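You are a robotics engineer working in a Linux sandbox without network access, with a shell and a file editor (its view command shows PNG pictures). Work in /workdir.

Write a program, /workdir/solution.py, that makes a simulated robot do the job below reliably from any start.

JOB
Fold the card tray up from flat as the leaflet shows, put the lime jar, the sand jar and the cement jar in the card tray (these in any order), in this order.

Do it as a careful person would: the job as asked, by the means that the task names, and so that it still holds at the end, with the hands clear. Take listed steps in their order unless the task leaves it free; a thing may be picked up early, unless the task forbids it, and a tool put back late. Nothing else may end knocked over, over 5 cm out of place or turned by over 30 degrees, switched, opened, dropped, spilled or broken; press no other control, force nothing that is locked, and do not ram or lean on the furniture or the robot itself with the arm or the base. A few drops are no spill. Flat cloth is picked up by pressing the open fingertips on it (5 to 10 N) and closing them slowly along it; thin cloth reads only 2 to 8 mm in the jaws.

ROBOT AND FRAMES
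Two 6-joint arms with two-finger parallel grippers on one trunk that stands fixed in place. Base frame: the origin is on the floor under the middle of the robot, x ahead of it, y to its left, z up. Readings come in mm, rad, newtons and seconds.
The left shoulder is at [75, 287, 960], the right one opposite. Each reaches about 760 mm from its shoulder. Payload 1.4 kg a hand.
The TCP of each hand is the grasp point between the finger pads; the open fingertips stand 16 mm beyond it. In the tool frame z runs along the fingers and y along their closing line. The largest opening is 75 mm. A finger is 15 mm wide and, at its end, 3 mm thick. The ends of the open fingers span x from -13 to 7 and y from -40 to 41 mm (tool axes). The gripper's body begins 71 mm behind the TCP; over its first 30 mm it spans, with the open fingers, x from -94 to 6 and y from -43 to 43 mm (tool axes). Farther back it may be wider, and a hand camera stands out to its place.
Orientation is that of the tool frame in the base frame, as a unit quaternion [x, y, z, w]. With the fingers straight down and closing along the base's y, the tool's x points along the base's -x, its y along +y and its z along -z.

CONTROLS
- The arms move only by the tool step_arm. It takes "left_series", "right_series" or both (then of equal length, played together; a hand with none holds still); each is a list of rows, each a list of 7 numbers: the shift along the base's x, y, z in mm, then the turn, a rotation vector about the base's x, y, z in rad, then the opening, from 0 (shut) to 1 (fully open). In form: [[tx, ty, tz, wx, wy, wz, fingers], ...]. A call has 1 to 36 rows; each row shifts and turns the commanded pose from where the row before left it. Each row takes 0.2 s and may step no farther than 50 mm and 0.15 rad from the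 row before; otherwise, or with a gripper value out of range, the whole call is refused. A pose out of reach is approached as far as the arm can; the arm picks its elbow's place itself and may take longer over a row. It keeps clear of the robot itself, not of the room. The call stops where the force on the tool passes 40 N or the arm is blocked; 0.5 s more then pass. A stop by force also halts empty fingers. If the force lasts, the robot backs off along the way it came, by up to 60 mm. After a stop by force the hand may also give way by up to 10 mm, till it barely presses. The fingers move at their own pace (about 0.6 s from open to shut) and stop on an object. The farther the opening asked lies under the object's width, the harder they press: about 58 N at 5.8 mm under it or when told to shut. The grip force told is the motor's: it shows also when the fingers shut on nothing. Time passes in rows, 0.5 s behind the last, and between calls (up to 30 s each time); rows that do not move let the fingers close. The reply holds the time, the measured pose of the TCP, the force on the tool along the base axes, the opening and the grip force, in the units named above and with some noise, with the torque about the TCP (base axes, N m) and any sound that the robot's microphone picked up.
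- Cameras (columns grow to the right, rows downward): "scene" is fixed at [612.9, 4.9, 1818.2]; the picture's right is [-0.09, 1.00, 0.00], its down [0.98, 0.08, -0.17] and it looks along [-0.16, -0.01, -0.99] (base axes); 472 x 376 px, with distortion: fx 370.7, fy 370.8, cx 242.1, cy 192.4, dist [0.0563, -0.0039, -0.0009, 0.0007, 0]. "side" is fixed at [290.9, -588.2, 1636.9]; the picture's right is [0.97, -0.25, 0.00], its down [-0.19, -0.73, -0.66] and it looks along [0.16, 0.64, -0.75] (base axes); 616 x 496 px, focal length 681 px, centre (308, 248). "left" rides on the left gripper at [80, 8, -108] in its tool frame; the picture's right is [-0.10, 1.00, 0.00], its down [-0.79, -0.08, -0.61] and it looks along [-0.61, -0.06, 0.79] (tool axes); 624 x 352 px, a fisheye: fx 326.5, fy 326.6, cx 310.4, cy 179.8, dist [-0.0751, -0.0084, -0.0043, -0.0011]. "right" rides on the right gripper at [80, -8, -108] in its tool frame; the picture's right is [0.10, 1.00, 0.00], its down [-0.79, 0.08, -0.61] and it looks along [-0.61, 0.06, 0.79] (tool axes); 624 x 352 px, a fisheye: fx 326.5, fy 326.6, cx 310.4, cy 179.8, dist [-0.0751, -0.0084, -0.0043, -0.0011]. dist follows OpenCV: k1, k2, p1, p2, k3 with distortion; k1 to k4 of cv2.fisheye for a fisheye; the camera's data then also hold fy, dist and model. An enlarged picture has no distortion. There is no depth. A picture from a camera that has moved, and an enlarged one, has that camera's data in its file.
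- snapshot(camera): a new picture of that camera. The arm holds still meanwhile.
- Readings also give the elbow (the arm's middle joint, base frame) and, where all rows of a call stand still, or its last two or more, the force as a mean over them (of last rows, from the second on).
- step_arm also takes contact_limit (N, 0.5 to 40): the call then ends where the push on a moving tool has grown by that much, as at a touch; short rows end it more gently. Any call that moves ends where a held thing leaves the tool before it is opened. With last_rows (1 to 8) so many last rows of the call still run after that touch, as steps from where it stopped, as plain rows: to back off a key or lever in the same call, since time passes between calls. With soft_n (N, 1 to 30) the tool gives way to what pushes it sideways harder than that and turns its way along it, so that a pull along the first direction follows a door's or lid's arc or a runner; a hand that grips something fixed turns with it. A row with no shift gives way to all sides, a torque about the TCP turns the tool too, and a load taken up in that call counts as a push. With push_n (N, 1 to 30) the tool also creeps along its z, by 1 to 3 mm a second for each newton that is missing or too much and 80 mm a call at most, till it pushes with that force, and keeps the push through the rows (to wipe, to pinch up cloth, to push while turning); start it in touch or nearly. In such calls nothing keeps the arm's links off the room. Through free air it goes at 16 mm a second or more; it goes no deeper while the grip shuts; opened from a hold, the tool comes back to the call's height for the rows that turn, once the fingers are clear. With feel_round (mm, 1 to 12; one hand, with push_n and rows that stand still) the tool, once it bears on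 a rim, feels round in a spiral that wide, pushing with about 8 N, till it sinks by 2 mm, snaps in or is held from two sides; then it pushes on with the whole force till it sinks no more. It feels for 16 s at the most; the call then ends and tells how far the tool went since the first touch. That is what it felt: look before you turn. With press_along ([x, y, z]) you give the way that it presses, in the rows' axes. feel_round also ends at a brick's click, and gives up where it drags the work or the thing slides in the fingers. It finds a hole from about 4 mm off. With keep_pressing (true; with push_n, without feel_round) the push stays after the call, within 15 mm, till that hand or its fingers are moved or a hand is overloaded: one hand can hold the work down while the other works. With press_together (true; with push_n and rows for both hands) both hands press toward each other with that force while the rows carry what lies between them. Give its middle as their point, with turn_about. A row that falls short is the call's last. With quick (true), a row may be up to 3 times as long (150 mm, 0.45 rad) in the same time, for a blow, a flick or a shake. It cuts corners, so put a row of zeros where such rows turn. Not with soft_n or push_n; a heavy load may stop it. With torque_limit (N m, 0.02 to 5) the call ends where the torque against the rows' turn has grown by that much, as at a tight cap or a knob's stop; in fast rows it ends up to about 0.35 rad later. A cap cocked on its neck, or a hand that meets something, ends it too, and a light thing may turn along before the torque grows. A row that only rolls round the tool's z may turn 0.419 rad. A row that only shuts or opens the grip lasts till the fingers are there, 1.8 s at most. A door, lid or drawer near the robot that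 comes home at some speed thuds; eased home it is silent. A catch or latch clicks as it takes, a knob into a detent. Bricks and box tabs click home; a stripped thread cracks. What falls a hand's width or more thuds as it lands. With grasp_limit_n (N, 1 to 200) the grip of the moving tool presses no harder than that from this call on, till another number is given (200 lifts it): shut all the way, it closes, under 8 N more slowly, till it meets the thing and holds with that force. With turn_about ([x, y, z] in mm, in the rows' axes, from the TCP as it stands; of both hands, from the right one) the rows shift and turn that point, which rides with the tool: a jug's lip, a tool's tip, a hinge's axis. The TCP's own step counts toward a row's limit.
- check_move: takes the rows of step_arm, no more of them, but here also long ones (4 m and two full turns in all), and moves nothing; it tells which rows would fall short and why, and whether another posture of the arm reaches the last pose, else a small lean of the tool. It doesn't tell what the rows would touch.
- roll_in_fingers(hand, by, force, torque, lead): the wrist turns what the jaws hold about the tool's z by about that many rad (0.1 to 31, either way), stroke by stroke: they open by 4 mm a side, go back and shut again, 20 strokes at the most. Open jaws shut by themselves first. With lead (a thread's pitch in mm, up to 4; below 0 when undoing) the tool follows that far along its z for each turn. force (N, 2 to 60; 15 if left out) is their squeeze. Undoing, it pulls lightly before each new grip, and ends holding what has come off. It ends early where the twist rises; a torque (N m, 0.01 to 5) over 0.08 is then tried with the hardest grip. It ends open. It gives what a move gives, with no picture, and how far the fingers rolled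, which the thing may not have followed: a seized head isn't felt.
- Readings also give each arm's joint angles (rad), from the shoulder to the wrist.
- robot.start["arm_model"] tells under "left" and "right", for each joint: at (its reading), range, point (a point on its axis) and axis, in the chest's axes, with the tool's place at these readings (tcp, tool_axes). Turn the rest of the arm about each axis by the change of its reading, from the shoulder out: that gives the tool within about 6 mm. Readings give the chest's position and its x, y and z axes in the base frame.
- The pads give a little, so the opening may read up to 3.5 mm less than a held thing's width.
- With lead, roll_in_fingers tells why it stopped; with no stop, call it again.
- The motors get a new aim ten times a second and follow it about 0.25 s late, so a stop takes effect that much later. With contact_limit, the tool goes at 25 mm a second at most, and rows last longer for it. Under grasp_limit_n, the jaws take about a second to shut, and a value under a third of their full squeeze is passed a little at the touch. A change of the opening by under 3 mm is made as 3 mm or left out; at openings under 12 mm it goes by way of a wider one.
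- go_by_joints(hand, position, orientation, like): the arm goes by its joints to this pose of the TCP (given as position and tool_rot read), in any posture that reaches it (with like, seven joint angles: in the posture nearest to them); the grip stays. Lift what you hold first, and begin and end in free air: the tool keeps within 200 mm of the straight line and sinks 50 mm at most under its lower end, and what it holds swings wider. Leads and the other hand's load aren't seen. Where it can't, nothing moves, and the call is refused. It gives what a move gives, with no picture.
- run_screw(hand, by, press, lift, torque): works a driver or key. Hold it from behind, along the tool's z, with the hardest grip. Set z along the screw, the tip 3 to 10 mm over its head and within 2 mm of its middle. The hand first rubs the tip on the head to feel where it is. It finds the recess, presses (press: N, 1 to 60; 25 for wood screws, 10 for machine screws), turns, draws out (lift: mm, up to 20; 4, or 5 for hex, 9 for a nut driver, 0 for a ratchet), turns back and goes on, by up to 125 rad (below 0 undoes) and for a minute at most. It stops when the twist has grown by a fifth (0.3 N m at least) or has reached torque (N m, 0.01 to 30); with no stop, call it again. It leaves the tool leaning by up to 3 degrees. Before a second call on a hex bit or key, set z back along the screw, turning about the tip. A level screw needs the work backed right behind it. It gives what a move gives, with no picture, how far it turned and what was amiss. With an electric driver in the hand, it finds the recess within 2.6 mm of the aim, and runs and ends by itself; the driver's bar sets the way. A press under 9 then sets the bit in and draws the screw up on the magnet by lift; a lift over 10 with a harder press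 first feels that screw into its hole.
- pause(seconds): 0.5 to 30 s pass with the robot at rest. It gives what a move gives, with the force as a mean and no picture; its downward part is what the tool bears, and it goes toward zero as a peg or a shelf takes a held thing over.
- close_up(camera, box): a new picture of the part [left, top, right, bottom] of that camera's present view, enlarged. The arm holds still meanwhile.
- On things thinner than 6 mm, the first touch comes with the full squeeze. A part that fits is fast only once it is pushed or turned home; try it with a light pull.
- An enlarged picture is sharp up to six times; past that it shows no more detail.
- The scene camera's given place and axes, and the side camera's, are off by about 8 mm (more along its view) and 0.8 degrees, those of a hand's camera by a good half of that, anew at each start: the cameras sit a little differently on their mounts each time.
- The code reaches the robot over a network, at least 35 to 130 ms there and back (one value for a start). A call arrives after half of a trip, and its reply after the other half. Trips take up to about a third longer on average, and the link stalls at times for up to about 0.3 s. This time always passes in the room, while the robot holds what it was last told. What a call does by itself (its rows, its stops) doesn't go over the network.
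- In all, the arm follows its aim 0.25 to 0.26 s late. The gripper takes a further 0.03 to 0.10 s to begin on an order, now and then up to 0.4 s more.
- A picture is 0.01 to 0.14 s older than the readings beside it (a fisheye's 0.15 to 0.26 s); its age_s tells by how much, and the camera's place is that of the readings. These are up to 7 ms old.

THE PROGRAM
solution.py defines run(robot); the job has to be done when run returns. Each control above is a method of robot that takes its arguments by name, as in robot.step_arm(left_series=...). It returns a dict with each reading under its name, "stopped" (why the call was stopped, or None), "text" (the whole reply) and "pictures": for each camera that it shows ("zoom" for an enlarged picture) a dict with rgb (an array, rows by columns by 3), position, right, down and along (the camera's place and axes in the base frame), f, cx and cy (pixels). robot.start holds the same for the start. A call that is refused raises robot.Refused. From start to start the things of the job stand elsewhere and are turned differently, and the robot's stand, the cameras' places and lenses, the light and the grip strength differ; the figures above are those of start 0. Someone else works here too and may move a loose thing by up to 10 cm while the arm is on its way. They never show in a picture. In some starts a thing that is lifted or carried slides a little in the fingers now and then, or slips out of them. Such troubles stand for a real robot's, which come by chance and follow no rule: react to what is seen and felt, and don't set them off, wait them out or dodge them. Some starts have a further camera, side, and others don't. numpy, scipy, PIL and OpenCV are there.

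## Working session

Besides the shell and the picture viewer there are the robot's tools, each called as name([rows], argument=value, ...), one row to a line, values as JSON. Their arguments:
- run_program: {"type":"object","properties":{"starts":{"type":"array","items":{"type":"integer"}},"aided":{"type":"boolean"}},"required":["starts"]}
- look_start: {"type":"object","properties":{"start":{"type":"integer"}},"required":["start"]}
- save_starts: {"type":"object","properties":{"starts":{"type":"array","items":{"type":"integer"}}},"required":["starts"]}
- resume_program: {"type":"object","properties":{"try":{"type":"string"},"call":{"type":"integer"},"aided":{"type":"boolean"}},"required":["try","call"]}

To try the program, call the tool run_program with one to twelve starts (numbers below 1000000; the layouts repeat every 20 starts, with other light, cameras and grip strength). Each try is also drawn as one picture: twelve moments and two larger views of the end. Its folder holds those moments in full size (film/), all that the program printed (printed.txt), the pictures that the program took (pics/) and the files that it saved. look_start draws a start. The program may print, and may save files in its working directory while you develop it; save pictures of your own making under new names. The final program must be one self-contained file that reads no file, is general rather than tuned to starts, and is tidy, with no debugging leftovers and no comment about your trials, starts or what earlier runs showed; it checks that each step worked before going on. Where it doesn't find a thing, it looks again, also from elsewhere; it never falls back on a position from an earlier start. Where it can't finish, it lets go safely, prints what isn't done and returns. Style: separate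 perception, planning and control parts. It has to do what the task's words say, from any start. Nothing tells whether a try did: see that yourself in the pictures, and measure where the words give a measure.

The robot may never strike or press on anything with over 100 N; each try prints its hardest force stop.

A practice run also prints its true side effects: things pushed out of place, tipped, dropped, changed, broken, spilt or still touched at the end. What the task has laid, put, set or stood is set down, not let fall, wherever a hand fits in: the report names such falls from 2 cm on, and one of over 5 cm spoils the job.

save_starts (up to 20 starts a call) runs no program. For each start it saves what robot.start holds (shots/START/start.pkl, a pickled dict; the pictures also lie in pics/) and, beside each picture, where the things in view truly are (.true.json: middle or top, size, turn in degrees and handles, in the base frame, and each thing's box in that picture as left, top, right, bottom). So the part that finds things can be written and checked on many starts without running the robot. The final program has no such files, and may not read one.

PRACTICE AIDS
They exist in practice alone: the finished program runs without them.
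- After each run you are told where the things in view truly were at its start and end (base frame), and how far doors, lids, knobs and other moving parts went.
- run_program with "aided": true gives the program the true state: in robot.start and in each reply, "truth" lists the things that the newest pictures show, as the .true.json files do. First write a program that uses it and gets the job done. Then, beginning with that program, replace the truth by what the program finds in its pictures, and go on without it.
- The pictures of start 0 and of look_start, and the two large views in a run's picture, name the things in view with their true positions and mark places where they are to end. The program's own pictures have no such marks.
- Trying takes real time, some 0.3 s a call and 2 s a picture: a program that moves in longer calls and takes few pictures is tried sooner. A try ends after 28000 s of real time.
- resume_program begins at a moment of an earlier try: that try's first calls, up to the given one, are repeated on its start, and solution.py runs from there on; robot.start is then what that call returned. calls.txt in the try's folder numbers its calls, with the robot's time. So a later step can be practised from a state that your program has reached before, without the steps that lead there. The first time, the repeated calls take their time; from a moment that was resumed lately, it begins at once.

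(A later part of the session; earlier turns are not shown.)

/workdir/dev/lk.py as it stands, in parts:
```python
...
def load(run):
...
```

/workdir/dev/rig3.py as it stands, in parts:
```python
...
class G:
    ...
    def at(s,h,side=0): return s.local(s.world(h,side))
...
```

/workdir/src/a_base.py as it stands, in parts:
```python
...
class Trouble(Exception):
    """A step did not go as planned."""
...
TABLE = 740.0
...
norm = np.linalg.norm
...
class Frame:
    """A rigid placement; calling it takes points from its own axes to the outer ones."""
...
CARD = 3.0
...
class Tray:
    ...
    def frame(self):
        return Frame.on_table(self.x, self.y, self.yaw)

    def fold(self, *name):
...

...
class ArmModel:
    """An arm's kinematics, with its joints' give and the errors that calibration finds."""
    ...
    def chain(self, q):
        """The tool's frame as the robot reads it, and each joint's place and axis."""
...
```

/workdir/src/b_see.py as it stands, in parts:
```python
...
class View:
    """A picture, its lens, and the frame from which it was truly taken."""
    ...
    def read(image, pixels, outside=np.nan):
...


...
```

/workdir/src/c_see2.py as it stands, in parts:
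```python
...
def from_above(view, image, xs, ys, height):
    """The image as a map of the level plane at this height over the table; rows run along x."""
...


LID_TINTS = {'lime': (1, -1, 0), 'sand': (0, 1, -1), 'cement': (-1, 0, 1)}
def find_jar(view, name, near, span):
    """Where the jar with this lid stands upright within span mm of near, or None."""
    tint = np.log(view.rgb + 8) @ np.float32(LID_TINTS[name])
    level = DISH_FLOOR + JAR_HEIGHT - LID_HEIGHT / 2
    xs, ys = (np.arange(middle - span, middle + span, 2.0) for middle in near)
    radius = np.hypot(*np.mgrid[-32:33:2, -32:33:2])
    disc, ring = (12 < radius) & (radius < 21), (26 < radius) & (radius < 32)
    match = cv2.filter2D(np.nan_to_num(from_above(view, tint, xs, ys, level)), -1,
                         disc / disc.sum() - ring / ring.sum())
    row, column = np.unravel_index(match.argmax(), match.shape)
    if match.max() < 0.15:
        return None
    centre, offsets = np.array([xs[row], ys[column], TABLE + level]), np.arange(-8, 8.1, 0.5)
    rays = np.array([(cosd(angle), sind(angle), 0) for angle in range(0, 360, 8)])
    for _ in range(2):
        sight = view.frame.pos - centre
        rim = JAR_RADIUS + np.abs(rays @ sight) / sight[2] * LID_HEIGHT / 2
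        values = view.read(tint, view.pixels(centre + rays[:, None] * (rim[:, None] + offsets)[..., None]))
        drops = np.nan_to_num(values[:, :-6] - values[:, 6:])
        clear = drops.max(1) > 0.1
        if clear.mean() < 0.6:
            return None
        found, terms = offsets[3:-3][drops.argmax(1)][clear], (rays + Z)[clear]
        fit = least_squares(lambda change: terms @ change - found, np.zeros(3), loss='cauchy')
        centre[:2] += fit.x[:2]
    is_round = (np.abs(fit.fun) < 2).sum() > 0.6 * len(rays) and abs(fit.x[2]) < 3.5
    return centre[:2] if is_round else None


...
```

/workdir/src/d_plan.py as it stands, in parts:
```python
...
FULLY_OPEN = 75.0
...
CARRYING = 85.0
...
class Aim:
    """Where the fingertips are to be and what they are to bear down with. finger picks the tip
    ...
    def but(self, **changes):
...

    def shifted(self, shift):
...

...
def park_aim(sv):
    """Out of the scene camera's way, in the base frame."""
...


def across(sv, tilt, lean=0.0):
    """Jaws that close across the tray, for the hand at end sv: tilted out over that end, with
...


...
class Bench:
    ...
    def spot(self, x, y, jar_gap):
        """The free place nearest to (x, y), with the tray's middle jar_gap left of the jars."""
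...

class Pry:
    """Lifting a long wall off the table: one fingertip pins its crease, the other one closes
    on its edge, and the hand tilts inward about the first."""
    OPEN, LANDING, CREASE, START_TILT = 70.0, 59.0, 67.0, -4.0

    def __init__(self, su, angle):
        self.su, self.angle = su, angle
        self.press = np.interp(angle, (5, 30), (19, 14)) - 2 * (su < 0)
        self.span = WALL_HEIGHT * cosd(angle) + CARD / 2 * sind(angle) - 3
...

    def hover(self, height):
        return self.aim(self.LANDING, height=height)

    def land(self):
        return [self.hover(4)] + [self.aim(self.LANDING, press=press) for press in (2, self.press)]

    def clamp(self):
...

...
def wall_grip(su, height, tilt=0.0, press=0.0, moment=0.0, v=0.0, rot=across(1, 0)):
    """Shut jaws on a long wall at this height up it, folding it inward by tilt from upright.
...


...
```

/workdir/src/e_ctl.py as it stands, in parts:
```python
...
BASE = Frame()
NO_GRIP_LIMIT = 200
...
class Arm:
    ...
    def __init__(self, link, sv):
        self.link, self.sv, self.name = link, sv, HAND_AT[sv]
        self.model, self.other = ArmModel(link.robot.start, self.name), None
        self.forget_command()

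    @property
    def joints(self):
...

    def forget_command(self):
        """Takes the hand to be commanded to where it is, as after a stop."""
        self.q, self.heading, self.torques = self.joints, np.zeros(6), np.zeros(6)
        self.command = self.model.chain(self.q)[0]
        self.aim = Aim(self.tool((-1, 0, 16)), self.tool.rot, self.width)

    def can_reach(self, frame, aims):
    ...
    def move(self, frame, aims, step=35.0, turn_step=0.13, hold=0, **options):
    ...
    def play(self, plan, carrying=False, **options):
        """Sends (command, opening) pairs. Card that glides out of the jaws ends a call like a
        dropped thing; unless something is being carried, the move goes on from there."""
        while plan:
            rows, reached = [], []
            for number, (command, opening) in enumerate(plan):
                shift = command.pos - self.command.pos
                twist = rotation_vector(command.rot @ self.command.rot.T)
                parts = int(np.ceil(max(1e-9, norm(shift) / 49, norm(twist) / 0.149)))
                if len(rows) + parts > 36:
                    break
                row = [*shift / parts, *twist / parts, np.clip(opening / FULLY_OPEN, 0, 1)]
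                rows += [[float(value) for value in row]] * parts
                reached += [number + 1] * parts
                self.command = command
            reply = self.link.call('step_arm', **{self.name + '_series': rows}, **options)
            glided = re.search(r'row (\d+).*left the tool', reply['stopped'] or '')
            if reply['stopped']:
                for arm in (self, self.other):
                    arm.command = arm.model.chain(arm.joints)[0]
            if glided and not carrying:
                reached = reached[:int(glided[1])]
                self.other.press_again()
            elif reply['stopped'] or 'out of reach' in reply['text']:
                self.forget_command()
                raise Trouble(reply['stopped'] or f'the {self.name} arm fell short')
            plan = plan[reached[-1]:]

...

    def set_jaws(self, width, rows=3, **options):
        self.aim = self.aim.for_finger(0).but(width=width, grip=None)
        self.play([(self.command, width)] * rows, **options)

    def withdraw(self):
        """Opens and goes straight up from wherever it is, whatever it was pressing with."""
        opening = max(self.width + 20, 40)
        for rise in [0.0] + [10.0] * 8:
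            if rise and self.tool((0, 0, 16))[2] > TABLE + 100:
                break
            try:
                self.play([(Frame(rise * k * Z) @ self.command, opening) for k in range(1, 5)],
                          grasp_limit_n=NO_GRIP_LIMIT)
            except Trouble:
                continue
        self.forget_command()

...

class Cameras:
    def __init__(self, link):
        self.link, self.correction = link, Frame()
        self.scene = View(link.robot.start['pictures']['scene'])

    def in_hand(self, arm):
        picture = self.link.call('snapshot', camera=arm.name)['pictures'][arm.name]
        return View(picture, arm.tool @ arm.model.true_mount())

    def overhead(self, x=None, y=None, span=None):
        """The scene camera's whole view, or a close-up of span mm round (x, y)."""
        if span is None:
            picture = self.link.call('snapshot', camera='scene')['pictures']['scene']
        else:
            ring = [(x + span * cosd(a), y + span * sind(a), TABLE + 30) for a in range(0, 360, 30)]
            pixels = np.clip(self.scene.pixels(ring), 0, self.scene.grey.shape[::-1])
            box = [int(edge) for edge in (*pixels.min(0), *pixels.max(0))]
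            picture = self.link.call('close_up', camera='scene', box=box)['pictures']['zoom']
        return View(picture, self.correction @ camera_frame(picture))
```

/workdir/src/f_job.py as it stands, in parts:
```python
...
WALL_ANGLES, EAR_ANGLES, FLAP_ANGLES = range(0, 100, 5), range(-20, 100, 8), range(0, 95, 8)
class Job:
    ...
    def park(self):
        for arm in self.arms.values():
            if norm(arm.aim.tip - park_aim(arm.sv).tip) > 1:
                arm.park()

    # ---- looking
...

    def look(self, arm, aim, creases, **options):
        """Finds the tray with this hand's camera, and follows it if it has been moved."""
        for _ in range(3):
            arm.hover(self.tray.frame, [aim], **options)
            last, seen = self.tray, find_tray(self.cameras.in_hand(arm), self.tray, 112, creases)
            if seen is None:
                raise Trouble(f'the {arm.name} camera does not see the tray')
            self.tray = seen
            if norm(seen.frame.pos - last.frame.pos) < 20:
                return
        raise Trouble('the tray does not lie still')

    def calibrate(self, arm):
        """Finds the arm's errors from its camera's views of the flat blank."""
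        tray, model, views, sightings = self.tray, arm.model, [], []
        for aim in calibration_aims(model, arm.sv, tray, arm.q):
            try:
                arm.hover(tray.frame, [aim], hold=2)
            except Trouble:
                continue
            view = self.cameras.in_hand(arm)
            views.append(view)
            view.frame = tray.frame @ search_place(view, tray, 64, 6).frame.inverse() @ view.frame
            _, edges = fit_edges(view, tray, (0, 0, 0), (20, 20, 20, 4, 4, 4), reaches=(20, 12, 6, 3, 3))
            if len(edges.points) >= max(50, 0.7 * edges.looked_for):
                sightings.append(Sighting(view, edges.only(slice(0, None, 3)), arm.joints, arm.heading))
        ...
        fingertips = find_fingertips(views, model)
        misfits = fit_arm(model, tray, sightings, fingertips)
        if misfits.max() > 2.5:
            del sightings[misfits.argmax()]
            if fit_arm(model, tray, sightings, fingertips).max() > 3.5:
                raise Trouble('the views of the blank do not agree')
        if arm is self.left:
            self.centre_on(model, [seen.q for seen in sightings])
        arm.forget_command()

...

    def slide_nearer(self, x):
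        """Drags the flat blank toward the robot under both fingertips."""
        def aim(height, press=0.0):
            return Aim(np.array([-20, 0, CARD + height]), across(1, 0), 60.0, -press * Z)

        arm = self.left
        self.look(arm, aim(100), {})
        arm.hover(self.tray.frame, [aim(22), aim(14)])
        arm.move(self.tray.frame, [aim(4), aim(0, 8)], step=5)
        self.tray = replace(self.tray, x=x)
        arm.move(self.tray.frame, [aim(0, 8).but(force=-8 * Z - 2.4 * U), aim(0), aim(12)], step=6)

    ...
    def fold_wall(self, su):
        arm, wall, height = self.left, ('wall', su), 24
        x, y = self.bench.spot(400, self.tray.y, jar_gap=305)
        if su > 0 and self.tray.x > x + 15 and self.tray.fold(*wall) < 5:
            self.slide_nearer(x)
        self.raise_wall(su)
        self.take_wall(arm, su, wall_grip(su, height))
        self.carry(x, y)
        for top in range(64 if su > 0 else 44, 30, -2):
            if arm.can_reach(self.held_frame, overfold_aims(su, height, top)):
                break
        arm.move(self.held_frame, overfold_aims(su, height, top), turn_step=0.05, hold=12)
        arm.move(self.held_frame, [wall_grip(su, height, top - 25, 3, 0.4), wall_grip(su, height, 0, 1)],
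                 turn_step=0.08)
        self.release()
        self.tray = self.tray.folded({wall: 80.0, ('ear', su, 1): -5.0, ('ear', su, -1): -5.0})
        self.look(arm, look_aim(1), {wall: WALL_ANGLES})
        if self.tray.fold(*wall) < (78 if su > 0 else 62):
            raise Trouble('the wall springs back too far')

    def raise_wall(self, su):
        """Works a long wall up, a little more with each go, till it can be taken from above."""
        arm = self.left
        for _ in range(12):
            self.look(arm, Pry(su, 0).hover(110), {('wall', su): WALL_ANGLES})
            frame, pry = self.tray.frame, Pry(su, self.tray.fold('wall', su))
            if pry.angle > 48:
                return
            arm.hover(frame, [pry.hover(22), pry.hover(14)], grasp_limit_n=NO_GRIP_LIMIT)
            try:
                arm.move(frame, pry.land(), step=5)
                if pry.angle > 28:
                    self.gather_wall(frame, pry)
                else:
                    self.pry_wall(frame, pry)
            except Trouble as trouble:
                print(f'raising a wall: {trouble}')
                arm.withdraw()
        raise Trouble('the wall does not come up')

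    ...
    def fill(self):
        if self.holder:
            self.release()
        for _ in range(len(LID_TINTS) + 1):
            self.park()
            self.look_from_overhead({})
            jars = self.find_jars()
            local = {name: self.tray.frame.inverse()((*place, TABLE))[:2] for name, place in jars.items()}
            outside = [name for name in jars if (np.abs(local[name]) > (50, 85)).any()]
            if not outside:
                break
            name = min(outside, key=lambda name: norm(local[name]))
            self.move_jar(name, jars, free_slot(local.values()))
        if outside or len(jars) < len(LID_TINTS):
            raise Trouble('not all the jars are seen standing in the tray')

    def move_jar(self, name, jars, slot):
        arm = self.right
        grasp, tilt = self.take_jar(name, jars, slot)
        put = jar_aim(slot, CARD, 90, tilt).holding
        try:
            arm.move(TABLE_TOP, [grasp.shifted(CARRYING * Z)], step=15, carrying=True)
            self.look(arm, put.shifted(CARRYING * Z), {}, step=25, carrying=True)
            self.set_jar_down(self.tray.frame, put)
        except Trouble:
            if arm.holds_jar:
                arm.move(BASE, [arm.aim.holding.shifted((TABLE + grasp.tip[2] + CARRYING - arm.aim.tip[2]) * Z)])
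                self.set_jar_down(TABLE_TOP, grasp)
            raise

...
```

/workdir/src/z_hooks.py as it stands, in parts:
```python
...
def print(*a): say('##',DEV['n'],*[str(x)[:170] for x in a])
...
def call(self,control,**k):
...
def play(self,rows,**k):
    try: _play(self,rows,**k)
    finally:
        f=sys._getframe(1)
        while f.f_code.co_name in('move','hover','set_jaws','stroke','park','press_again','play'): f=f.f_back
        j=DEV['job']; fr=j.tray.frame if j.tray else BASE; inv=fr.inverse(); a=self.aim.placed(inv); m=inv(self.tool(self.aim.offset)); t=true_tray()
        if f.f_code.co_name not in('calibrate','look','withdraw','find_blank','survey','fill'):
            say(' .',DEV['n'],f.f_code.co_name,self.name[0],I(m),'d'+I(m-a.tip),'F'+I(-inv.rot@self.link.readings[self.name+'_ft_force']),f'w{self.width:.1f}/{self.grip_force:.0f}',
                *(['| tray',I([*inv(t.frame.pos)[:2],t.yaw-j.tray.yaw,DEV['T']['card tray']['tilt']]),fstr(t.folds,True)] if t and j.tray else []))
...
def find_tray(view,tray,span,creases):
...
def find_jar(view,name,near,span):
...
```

View /workdir/pics/m.png

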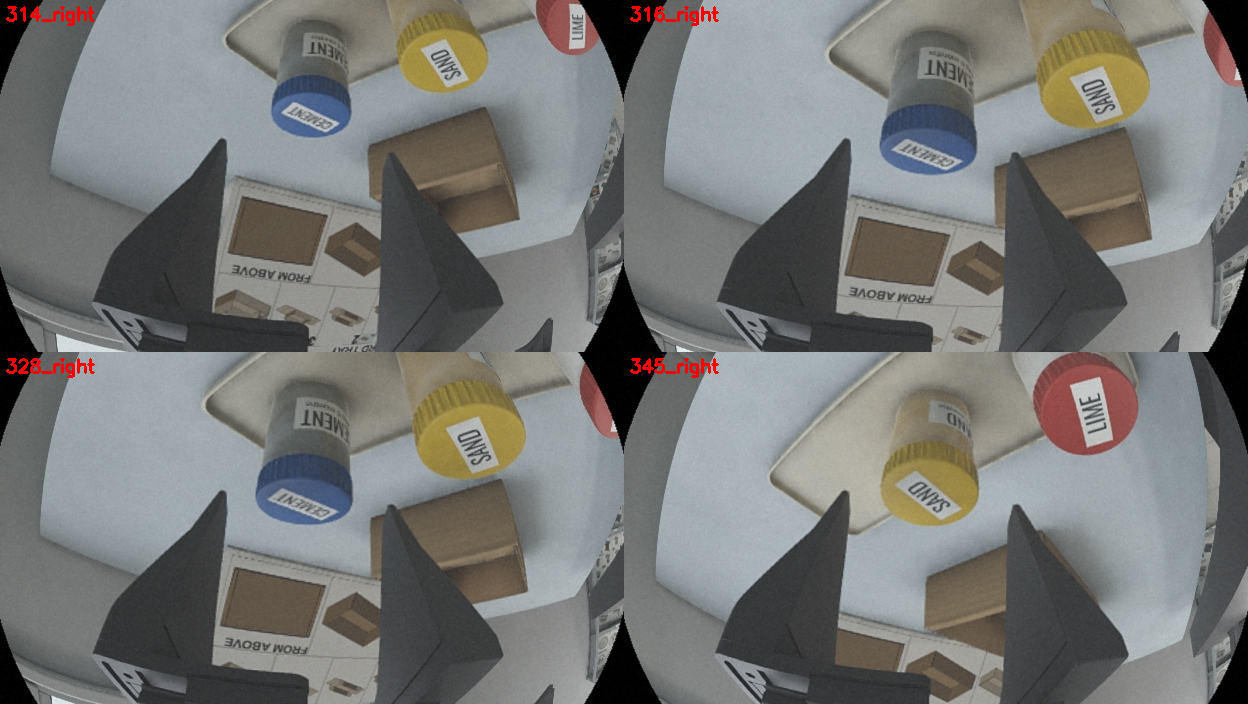

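```bash
cd /workdir; python3 - <<'E'
s=open('src/c_see2.py').read()
s=s.replace("""    match = cv2.filter2D(np.nan_to_num(from_above(view, tint, xs, ys, level)), -1,
                         disc / disc.sum() - ring / ring.sum())
""","""    excess = np.fmax(from_above(view, tint - np.median(tint), xs, ys, level), 0)
    match = cv2.filter2D(excess, -1, disc / disc.sum() - 0.5 * ring / ring.sum())
""")
open('src/c_see2.py','w').write(s)

s=open('src/e_ctl.py').read()
s=s.replace("""        self.model, self.other = ArmModel(link.robot.start, self.name), None
        self.forget_command()
""","""        self.model, self.other = ArmModel(link.robot.start, self.name), None
        self.command = self.model.chain(self.joints)[0]
        self.drop_aim()
""")
s=s.replace("""    def forget_command(self):
        \"\"\"Takes the hand to be commanded to where it is, as after a stop.\"\"\"
        self.q, self.heading, self.torques = self.joints, np.zeros(6), np.zeros(6)
        self.command = self.model.chain(self.q)[0]
""","""    def drop_aim(self):
        \"\"\"The next move starts from where the hand is, whatever it was aiming at.\"\"\"
        self.q, self.heading, self.torques = self.joints, np.zeros(6), np.zeros(6)
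""")
s=s.replace("""            if reply['stopped']:
                for arm in (self, self.other):
                    arm.command = arm.model.chain(arm.joints)[0]
""","""            short = 'out of reach' in reply['text']
            for arm in (self, self.other) if reply['stopped'] else (self,) * short:
                arm.command = arm.model.chain(arm.joints)[0]
""").replace("""            elif reply['stopped'] or 'out of reach' in reply['text']:
                self.forget_command()
""","""            elif reply['stopped'] or short:
                self.drop_aim()
""")
a=s.index("    def hover(self"); b=s.index("    def set_jaws")
s=s[:a]+'''    def hover(self, frame, aims, **options):
        """Moves through free air and comes to rest; the next move makes up for the sag there."""
        self.move(frame, aims, **options)
        for _ in range(5):
            before = self.joints
            self.link.call('pause', seconds=0.5)
            if np.abs(self.joints - before).max() < 0.004:
                break
        self.command = self.model.chain(self.joints + self.model.STICKING * self.heading)[0]

'''+s[b:]
a=s.index("    def withdraw(self"); b=s.index("class Cameras")
s=s[:a]+'''    def rise(self):
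        """Straight up till it is clear of the tray, then up and a little toward its shoulder."""
        height = self.aim.tip[2] - TABLE
        if height < 120:
            clear = self.aim.shifted(max(0, 85 - height) * Z)
            home = (self.model.points[0] - clear.tip) * (1, 1, 0)
            pull = np.clip(norm(home) - 380, 0, 40) * home / norm(home)
            self.hover(BASE, [clear, clear.shifted(pull + (TABLE + 125 - clear.tip[2]) * Z)], step=20)

    def withdraw(self):
        """Opens and rises from wherever it is, whatever it was pressing with."""
        opening = np.clip(self.width + 20, 40, FULLY_OPEN)
        for _ in range(3):
            self.drop_aim()
            try:
                self.move(BASE, [self.aim.but(width=opening)], hold=3, grasp_limit_n=NO_GRIP_LIMIT)
                return self.rise()
            except Trouble:
                continue

    def park(self):
        if norm(self.aim.tip - park_aim(self.sv).tip) > 1:
            self.rise()
            self.hover(BASE, [park_aim(self.sv)], step=45)


'''+s[b:]
open('src/e_ctl.py','w').write(s)

s=open('src/f_job.py').read()
s=s.replace("""            if norm(arm.aim.tip - park_aim(arm.sv).tip) > 1:
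                arm.park()
""","""            arm.park()
""")
s=s.replace("arm.hover(tray.frame, [aim], hold=2)","arm.hover(tray.frame, [aim])").replace("arm.forget_command()","arm.drop_aim()")
a=s.index("    def look(self, arm"); b=s.index("    def calibrate")
s=s[:a]+'''    def glance(self, arm, creases):
        """Finds the tray with this hand's camera; tells how far it is from where it was."""
        last, seen = self.tray, find_tray(self.cameras.in_hand(arm), self.tray, 112, creases)
        if seen is None:
            raise Trouble(f'the {arm.name} camera does not see the tray')
        self.tray = seen
        return norm(seen.frame.pos - last.frame.pos)

    def look(self, arm, aim, creases):
        """Looks from this aim, and follows the tray if it has been moved."""
        for _ in range(3):
            arm.hover(self.tray.frame, [aim])
            if self.glance(arm, creases) < 20:
                return
        raise Trouble('the tray does not lie still')

'''+s[b:]
a=s.index("    def slide_nearer"); b=s.index("        self.raise_wall(su)")
s=s[:a]+'''    def slide_nearer(self, x, y):
        """Drags the flat blank under both fingertips, till its back wall is well within reach."""
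        def aim(height, press=0.0):
            return Aim(np.array([-20, 0, CARD + height]), across(1, 0, 8), 60.0, -press * Z)

        arm = self.left
        for _ in range(3):
            if arm.can_reach(Frame(15 * U) @ self.tray.frame, Pry(1, 0).extremes()):
                return
            self.look(arm, aim(100), {})
            arm.hover(self.tray.frame, [aim(22), aim(14)])
            arm.move(self.tray.frame, [aim(4), aim(0, 8)], step=5)
            way = np.array([min(x - self.tray.x, 0), y - self.tray.y, 0])
            self.tray = replace(self.tray, x=self.tray.x + way[0], y=y)
            drag = aim(0).but(force=3 * way / (norm(way) + 1) - 8 * Z)
            arm.move(self.tray.frame, [drag, aim(0), aim(12)], step=6)
            self.look(arm, aim(100), {})

    # ---- the long walls

    def fold_wall(self, su):
        arm, wall, height = self.left, ('wall', su), 24
        x, y = self.bench.spot(400, max(self.tray.y, 165), jar_gap=305)
        if su > 0 and self.tray.fold(*wall) < 48:
            self.slide_nearer(x, y)
'''+s[b:]
s=s.replace("""        for _ in range(12):
            self.look(arm, Pry(su, 0).hover(110), {('wall', su): WALL_ANGLES})
""","""        for _ in range(12):
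            self.look(arm, Pry(su, 0).overview(), {('wall', su): WALL_ANGLES} if ('wall', su) in self.tray.folds else {})
""")
s=s.replace("""            arm.hover(frame, [pry.hover(22), pry.hover(14)], grasp_limit_n=NO_GRIP_LIMIT)
""","""            arm.hover(frame, [pry.hover(45), pry.hover(14)], step=20, grasp_limit_n=NO_GRIP_LIMIT)
""")
s=s.replace("""        for _ in range(len(LID_TINTS) + 1):
            self.park()
""","""        self.left.rise()
        for _ in range(len(LID_TINTS) + 1):
            self.right.park()
            self.left.hover(self.tray.frame, [WATCH_AIM])
""")
s=s.replace("""            self.look(arm, put.shifted(CARRYING * Z), {}, step=25, carrying=True)
""","""            for _ in range(3):
                arm.hover(self.tray.frame, [put.shifted(CARRYING * Z)], step=25, carrying=True)
                if self.glance(self.left, {}) < 8:
                    break
""")
open('src/f_job.py','w').write(s)

s=open('src/d_plan.py').read()
s=s.replace("""    def land(self):""","""    def overview(self):
        return self.aim(self.LANDING, 8, height=110)

    def extremes(self):
        return [self.overview(), self.hover(45), self.clamp()[-1], wall_grip(self.su, 110).shifted(self.su * 12 * U)]

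    def land(self):""")
s=s.replace("""class Pry:""","""WATCH_AIM = Aim(np.array([-20, 310, 160.0]), across(1, 22), FULLY_OPEN)


class Pry:""")
open('src/d_plan.py','w').write(s)
s=open('src/z_hooks.py').read()
s=s.replace("'press_again','play')","'press_again','play','rise')").replace("'survey','fill')","'survey','fill','start_afresh')")
open('src/z_hooks.py','w').write(s)
E
cat > dev/t22.py <<'E'
exec(open('dev/lk.py').read().split("if __name__")[0])
def pic(f):
    p=json.load(open(f[:-4]+'.json')); p['rgb']=cv2.imread(f)[...,::-1]; return p
if __name__=='__main__':
  for n in(314,316,326,328,343,345,365,367):
    v=View(pic(f'runs/063_start7/pics/{n}_right.png')); print(n,[(lambda p:None if p is None else np.round(p-c).astype(int).tolist())(find_jar(v,k,c,140)) for k,c in(('cement',(412,-196)),('sand',(330,-194)),('lime',(248,-192)))])
E
python3 dev/t22.py; python3 dev/t18.py | grep -c -- ----;  python3 dev/t18.py | grep ' s .*----'; bash src/mk.sh 0 99 3
```

```text
314 [[8, 13], [0, 18], [-9, 26]]
316 [[9, 12], [-2, 18], None]
326 [[12, 18], [0, 18], [-9, 26]]
328 [[7, 10], [-2, 17], None]
343 [None, [5, 14], [-3, 18]]
345 [None, [4, 14], [-5, 18]]
365 [None, [1, 13], [-3, 18]]
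367 [None, [1, 13], [-5, 18]]
10
2 s  | li [8 0] 0.48 1.00 1.00 -0.9 | sa [ 8 -1] 0.46 1.00 0.96 -0.9 | ce ---- 0.36 0.69 0.60 -0.8
3 s  | li [1 0] 0.30 0.73 0.71 -1.0 | sa ---- 0.00 0.00 0.00 0.0 | ce [1 3] 0.43 1.00 1.00 -1.0
10 s  | li [  7 -16] 0.47 1.00 1.00 -0.3 | sa [  5 -17] 0.44 1.00 0.96 -0.2 | ce ---- 0.00 0.00 0.00 0.0
```

run_program(starts=[0,11,14], aided=true)

```text
start 0: the program ran to its end; ended at 363 s after 249 calls; force stops 2, the hardest at 40 N; side effects: keep box is still touched; picture: runs/065_start0/film.png
truly, at the start (base frame, mm): card tray middle [418.0, 129.0, 741.0], turned -87.0 degrees; lime jar middle [477.0, -167.0, 777.0], turned -102.0 degrees; card tray inside top [422.0, 129.0, 743.0], turned -87.0 degrees; sand jar middle [557.0, -183.0, 777.0], turned -102.0 degrees; cement jar middle [637.0, -199.0, 777.0], turned -102.0 degrees; card tray front wall middle [322.0, 124.0, 741.0], turned to 0.0 degrees (shut 90.0, open 0.0); card tray right front ear middle [331.0, -11.0, 741.0], turned to 0.0 degrees (shut 90.0, open 0.0); card tray left front ear middle [317.0, 258.0, 741.0], turned to 0.0 degrees (shut 90.0, open 0.0); card tray right outer wall middle [425.0, -9.0, 741.0], turned to 0.0 degrees (shut 90.0, open 0.0); card tray left outer wall middle [411.0, 266.0, 741.0], turned to 0.0 degrees (shut 90.0, open 0.0); card tray right wall top middle [427.0, -41.0, 741.0], turned to 0.0 degrees (shut 90.0, open 0.0); card tray left wall top middle [409.0, 298.0, 741.0], turned to 0.0 degrees (shut 90.0, open 0.0); card tray right inner wall middle [428.0, -73.0, 741.0], turned to 0.0 degrees (shut 90.0, open 0.0); card tray back wall middle [514.0, 133.0, 741.0], turned to 0.0 degrees (shut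 90.0, open 0.0); card tray left inner wall middle [408.0, 330.0, 741.0], turned to 0.0 degrees (shut 90.0, open 0.0); card tray right back ear middle [519.0, -1.0, 741.0], turned to 0.0 degrees (shut 90.0, open 0.0)
truly, at the end (base frame, mm): card tray middle [411.0, 170.0, 741.0], turned -87.0 degrees; lime jar middle [477.0, -167.0, 777.0], turned -102.0 degrees; card tray inside top [415.0, 170.0, 743.0], turned -87.0 degrees; sand jar middle [557.0, -183.0, 777.0], turned -102.0 degrees; cement jar middle [637.0, -199.0, 777.0], turned -102.0 degrees; card tray front wall middle [336.0, 166.0, 769.0], turned to 71.1 degrees (shut 90.0, open 0.0); card tray left front ear middle [329.0, 300.0, 768.0], turned to -0.1 degrees (shut 90.0, open 0.0); card tray back wall middle [481.0, 173.0, 771.0], turned to 84.5 degrees (shut 90.0, open 0.0); card tray right front ear middle [343.0, 31.0, 768.0], turned to -0.1 degrees (shut 90.0, open 0.0); card tray left outer wall middle [404.0, 307.0, 742.0], turned to 0.4 degrees (shut 90.0, open 0.0); card tray right outer wall middle [419.0, 32.0, 742.0], turned to 0.2 degrees (shut 90.0, open 0.0); card tray left wall top middle [402.0, 339.0, 742.0], turned to -0.0 degrees (shut 90.0, open 0.0); card tray right wall top middle [421.0, 0.0, 742.0], turned to -0.1 degrees (shut 90.0, open 0.0); card tray left back ear middle [483.0, 307.0, 768.0], turned to -18.7 degrees (shut 90.0, open 0.0); card tray right back ear middle [497.0, 41.0, 768.0], turned to -18.7 degrees (shut 90.0, open 0.0); card tray left inner wall middle [401.0, 371.0, 742.0], turned to -0.1 degrees (shut 90.0, open 0.0)
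truly, parts that move: card tray front wall turns from 90 (shut) to 0 (open) degrees: 0 at the start, 0 to 130.5 on the way, 71.1 at the end; card tray right front ear turns from 90 (shut) to 0 (open) degrees: 0 at the start, -0.1 to 0.8 on the way, -0.1 at the end; card tray left front ear turns from 90 (shut) to 0 (open) degrees: 0 at the start, -0.1 to 0.2 on the way, -0.1 at the end; card tray right outer wall turns from 90 (shut) to 0 (open) degrees: 0 at the start, 0 to 0.9 on the way, 0.2 at the end; card tray left outer wall turns from 90 (shut) to 0 (open) degrees: 0 at the start, 0 to 0.9 on the way, 0.4 at the end; card tray right wall top turns from 90 (shut) to 0 (open) degrees: 0 at the start, -0.1 to 0 on the way, -0.1 at the end; card tray left wall top turns from 90 (shut) to 0 (open) degrees: 0 at the start, -0.1 to 0 on the way, -0 at the end; card tray right inner wall turns from 90 (shut) to 0 (open) degrees: 0 at the start, 0 to 0 on the way, -0 at the end

start 11: the program ran to its end; ended at 912 s after 576 calls; force stops 1, the hardest at 40 N; side effects: none; picture: runs/065_start11/film.png
truly, at the start (base frame, mm): card tray middle [465.0, 130.0, 741.0], turned -90.0 degrees; lime jar middle [606.0, -122.0, 777.0], turned -166.0 degrees; card tray inside top [469.0, 130.0, 743.0], turned -90.0 degrees; sand jar middle [626.0, -201.0, 777.0], turned -166.0 degrees; cement jar middle [646.0, -280.0, 777.0], turned -166.0 degrees; card tray front wall middle [369.0, 130.0, 741.0], turned to 0.0 degrees (shut 90.0, open 0.0); card tray right front ear middle [371.0, -5.0, 741.0], turned to 0.0 degrees (shut 90.0, open 0.0); card tray right outer wall middle [465.0, -8.0, 741.0], turned to 0.0 degrees (shut 90.0, open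 0.0); card tray right wall top middle [465.0, -40.0, 741.0], turned to 0.0 degrees (shut 90.0, open 0.0); card tray left front ear middle [371.0, 265.0, 741.0], turned to 0.0 degrees (shut 90.0, open 0.0); card tray right inner wall middle [465.0, -72.0, 741.0], turned to 0.0 degrees (shut 90.0, open 0.0); card tray left outer wall middle [465.0, 268.0, 741.0], turned to 0.0 degrees (shut 90.0, open 0.0); card tray back wall middle [561.0, 130.0, 741.0], turned to 0.0 degrees (shut 90.0, open 0.0); card tray right back ear middle [559.0, -5.0, 741.0], turned to 0.0 degrees (shut 90.0, open 0.0); card tray left wall top middle [465.0, 300.0, 741.0], turned to 0.0 degrees (shut 90.0, open 0.0); card tray left inner wall middle [465.0, 332.0, 741.0], turned to 0.0 degrees (shut 90.0, open 0.0)
truly, at the end (base frame, mm): card tray middle [412.0, 55.0, 741.0], turned -90.0 degrees; lime jar middle [404.0, 95.0, 776.0], turned -76.0 degrees; card tray inside top [416.0, 55.0, 743.0], turned -90.0 degrees; sand jar middle [402.0, -6.0, 776.0], turned -76.0 degrees; cement jar middle [646.0, -280.0, 777.0], turned -166.0 degrees; jar tray middle [626.0, -201.0, 745.0], turned -166.0 degrees; card tray left wall top middle [412.0, 160.0, 800.0], turned to 79.9 degrees (shut 90.0, open 0.0); card tray left outer wall middle [412.0, 163.0, 771.0], turned to 89.6 degrees (shut 90.0, open 0.0); card tray left front ear middle [375.0, 159.0, 769.0], turned to 89.6 degrees (shut 90.0, open 0.0); card tray left inner wall middle [412.0, 156.0, 772.0], turned to 99.3 degrees (shut 90.0, open 0.0); card tray left back ear middle [449.0, 160.0, 770.0], turned to 89.6 degrees (shut 90.0, open 0.0); card tray right back ear middle [450.0, -50.0, 770.0], turned to 89.6 degrees (shut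 90.0, open 0.0); card tray right wall top middle [413.0, -51.0, 800.0], turned to 79.7 degrees (shut 90.0, open 0.0); card tray right outer wall middle [413.0, -54.0, 771.0], turned to 89.6 degrees (shut 90.0, open 0.0); card tray right inner wall middle [413.0, -47.0, 772.0], turned to 99.5 degrees (shut 90.0, open 0.0); card tray right front ear middle [376.0, -51.0, 769.0], turned to 89.6 degrees (shut 90.0, open 0.0)
truly, parts that move: card tray front wall turns from 90 (shut) to 0 (open) degrees: 0 at the start, 0 to 119.1 on the way, 90.2 at the end; card tray right front ear turns from 90 (shut) to 0 (open) degrees: 0 at the start, 0 to 149.1 on the way, 89.6 at the end; card tray right outer wall turns from 90 (shut) to 0 (open) degrees: 0 at the start, 0 to 91.9 on the way, 89.6 at the end; card tray right wall top turns from 90 (shut) to 0 (open) degrees: 0 at the start, -0.3 to 97.8 on the way, 79.7 at the end; card tray left front ear turns from 90 (shut) to 0 (open) degrees: 0 at the start, 0 to 147.9 on the way, 89.6 at the end; card tray right inner wall turns from 90 (shut) to 0 (open) degrees: 0 at the start, -0.2 to 110.9 on the way, 99.5 at the end; card tray left outer wall turns from 90 (shut) to 0 (open) degrees: 0 at the start, 0 to 90.4 on the way, 89.6 at the end; card tray back wall turns from 90 (shut) to 0 (open) degrees: 0 at the start, 0 to 152.5 on the way, 89.3 at the end

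start 14: the program ran to its end; ended at 862 s after 536 calls; force stops 4, the hardest at 40 N; side effects: none; picture: runs/065_start14/film.png
truly, at the start (base frame, mm): card tray middle [401.0, 73.0, 741.0], turned -84.0 degrees; lime jar middle [338.0, -217.0, 777.0], turned -101.0 degrees; card tray inside top [405.0, 74.0, 743.0], turned -84.0 degrees; sand jar middle [419.0, -233.0, 777.0], turned -101.0 degrees; cement jar middle [500.0, -249.0, 777.0], turned -101.0 degrees; jar tray middle [419.0, -233.0, 745.0], turned -101.0 degrees; card tray front wall middle [306.0, 63.0, 741.0], turned to 0.0 degrees (shut 90.0, open 0.0); card tray right inner wall middle [423.0, -127.0, 741.0], turned to 0.0 degrees (shut 90.0, open 0.0); card tray left front ear middle [293.0, 197.0, 741.0], turned to 0.0 degrees (shut 90.0, open 0.0); card tray right wall top middle [419.0, -95.0, 741.0], turned to 0.0 degrees (shut 90.0, open 0.0); card tray left outer wall middle [387.0, 210.0, 741.0], turned to 0.0 degrees (shut 90.0, open 0.0); card tray right front ear middle [322.0, -71.0, 741.0], turned to 0.0 degrees (shut 90.0, open 0.0); card tray left wall top middle [383.0, 242.0, 741.0], turned to 0.0 degrees (shut 90.0, open 0.0); card tray right outer wall middle [416.0, -63.0, 741.0], turned to 0.0 degrees (shut 90.0, open 0.0); card tray back wall middle [496.0, 84.0, 741.0], turned to 0.0 degrees (shut 90.0, open 0.0); card tray left inner wall middle [380.0, 274.0, 741.0], turned to 0.0 degrees (shut 90.0, open 0.0)
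truly, at the end (base frame, mm): card tray middle [393.0, 64.0, 741.0], turned -90.0 degrees; lime jar middle [385.0, 107.0, 776.0], turned -107.0 degrees; card tray inside top [397.0, 64.0, 743.0], turned -90.0 degrees; sand jar middle [388.0, 12.0, 776.0], turned -101.0 degrees; cement jar middle [421.0, 63.0, 776.0], turned -56.0 degrees; card tray left wall top middle [393.0, 170.0, 800.0], turned to 79.6 degrees (shut 90.0, open 0.0); card tray left outer wall middle [393.0, 173.0, 771.0], turned to 89.6 degrees (shut 90.0, open 0.0); card tray left front ear middle [357.0, 169.0, 769.0], turned to 89.6 degrees (shut 90.0, open 0.0); card tray left inner wall middle [393.0, 166.0, 772.0], turned to 99.6 degrees (shut 90.0, open 0.0); card tray left back ear middle [430.0, 169.0, 770.0], turned to 89.6 degrees (shut 90.0, open 0.0); jar tray middle [419.0, -233.0, 745.0], turned -101.0 degrees; card tray front wall middle [327.0, 64.0, 771.0], turned to 90.2 degrees (shut 90.0, open 0.0); card tray back wall middle [460.0, 64.0, 771.0], turned to 89.1 degrees (shut 90.0, open 0.0); card tray right wall top middle [393.0, -41.0, 800.0], turned to 80.3 degrees (shut 90.0, open 0.0); card tray leaflet middle [752.0, 169.0, 873.0], turned -94.0 degrees; card tray right inner wall middle [393.0, -37.0, 772.0], turned to 98.9 degrees (shut 90.0, open 0.0)
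truly, parts that move: card tray front wall turns from 90 (shut) to 0 (open) degrees: 0 at the start, 0 to 130.7 on the way, 90.2 at the end; card tray right inner wall turns from 90 (shut) to 0 (open) degrees: 0 at the start, -0.2 to 110.1 on the way, 98.9 at the end; card tray left front ear turns from 90 (shut) to 0 (open) degrees: 0 at the start, 0 to 143.6 on the way, 89.6 at the end; card tray right wall top turns from 90 (shut) to 0 (open) degrees: 0 at the start, -0.2 to 97.7 on the way, 80.3 at the end; card tray left outer wall turns from 90 (shut) to 0 (open) degrees: 0 at the start, -0.1 to 90.4 on the way, 89.6 at the end; card tray right front ear turns from 90 (shut) to 0 (open) degrees: 0 at the start, -0.1 to 147.3 on the way, 89.6 at the end; card tray left wall top turns from 90 (shut) to 0 (open) degrees: 0 at the start, -0.2 to 92.6 on the way, 79.6 at the end; card tray right outer wall turns from 90 (shut) to 0 (open) degrees: 0 at the start, 0 to 91.2 on the way, 89.6 at the end
```

```bash
cd /workdir; dev/o.sh 065
```

```text
-- 065_start0
[0 the blank] [6 left arm] [48 right arm] [93 the table] spots [400,135] [357,162] [390,60]  [100 back wall] [168 front wall] STOP212 force; 
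## 212 raising a wall: stopped in row 1 (left hand): the force on the tool passed its limit at 40 N (the readi
 STOP237 force; 
## 237 fold up the front wall: stopped in row 22 (left hand): the force on the tool passed its limit at 40 N (
## 241 fold up the front wall: the left arm does not reach that far
## 245 fold up the front wall: the left arm does not reach that far
 FAILED fold up the front wall
-- 065_start11
[0 the blank] [6 left arm] [53 right arm] [92 the table] spots [411,134] [411,130] [411,60]  [99 back wall] 
## 172 raising a wall: the left arm does not reach that far
## 180 fold up the back wall: the left arm does not reach that far
## 228 raising a wall: the left arm does not reach that far
 [252 front wall] STOP295 force; 
## 295 raising a wall: stopped in row 3 (left hand): the force on the tool passed its limit at 40 N (the readi
 [329 right end]  393 heard: click, click; [399 left end] L447 [-2.5, -2.4, -0.1] li=15/0;  454 heard: click, click; [461 the tray] L471 [-0.1, 0.4, 0.4] F=85/90 rt=65/80; J 478 lime [613,-121] [ 5.2 -1.9]; 
## 480 put the jars in the tray: the right arm does not reach that far
 L520 [0.3, 0.2, 0.3] rt=65/80; J 527 sand [634,-202] [ 6.2 -3.7]; L533 [-2.2, -3.6, 0.1] rt=65/80; L546 [-0.7, 0.3, 0.3] rt=64/80; J 551 cement [654,-271] [7.6 6.2]; J 555 cement None; 
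## 555 put the jars in the tray: the hand does not see the cement jar
 L564 [-0.2, -0.5, 0.3] rt=59/80; L567 [0.3, -1.1, 0.4] lt=64/80 F=85/90 rt=58/80; J 571 cement None; 
## 571 put the jars in the tray: the hand does not see the cement jar
 FAILED put the jars in the tray
-- 065_start14
[0 the blank] [7 left arm] [47 right arm] [92 the table] spots [400,84] [350,130] [390,60]  [99 back wall] [185 front wall] STOP228 force; 
## 228 raising a wall: stopped in row 1 (left hand): the force on the tool passed its limit at 40 N (the readi
 STOP239 force; 
## 239 raising a wall: stopped in row 1 (left hand): the force on the tool passed its limit at 40 N (the readi
 STOP250 force; 
## 250 raising a wall: stopped in row 1 (left hand): the force on the tool passed its limit at 40 N (the readi
 STOP261 force; 
## 261 raising a wall: stopped in row 1 (left hand): the force on the tool passed its limit at 40 N (the readi
 [294 right end]  365 heard: click, click; [371 left end] L419 [-1.3, -4.4, -0.4] li=15/0; STOP424 glide;  438 heard: click, click; [444 the tray] L495 [-0.1, -0.3, -0.1] rt=65/80; L509 [-0.1, -0.4, -0.0] rt=65/80; L522 [0.5, 0.2, 0.1] rt=65/80; L535 [-0.0, 0.1, -0.1] rt=65/80; DONE 536 861.9
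```

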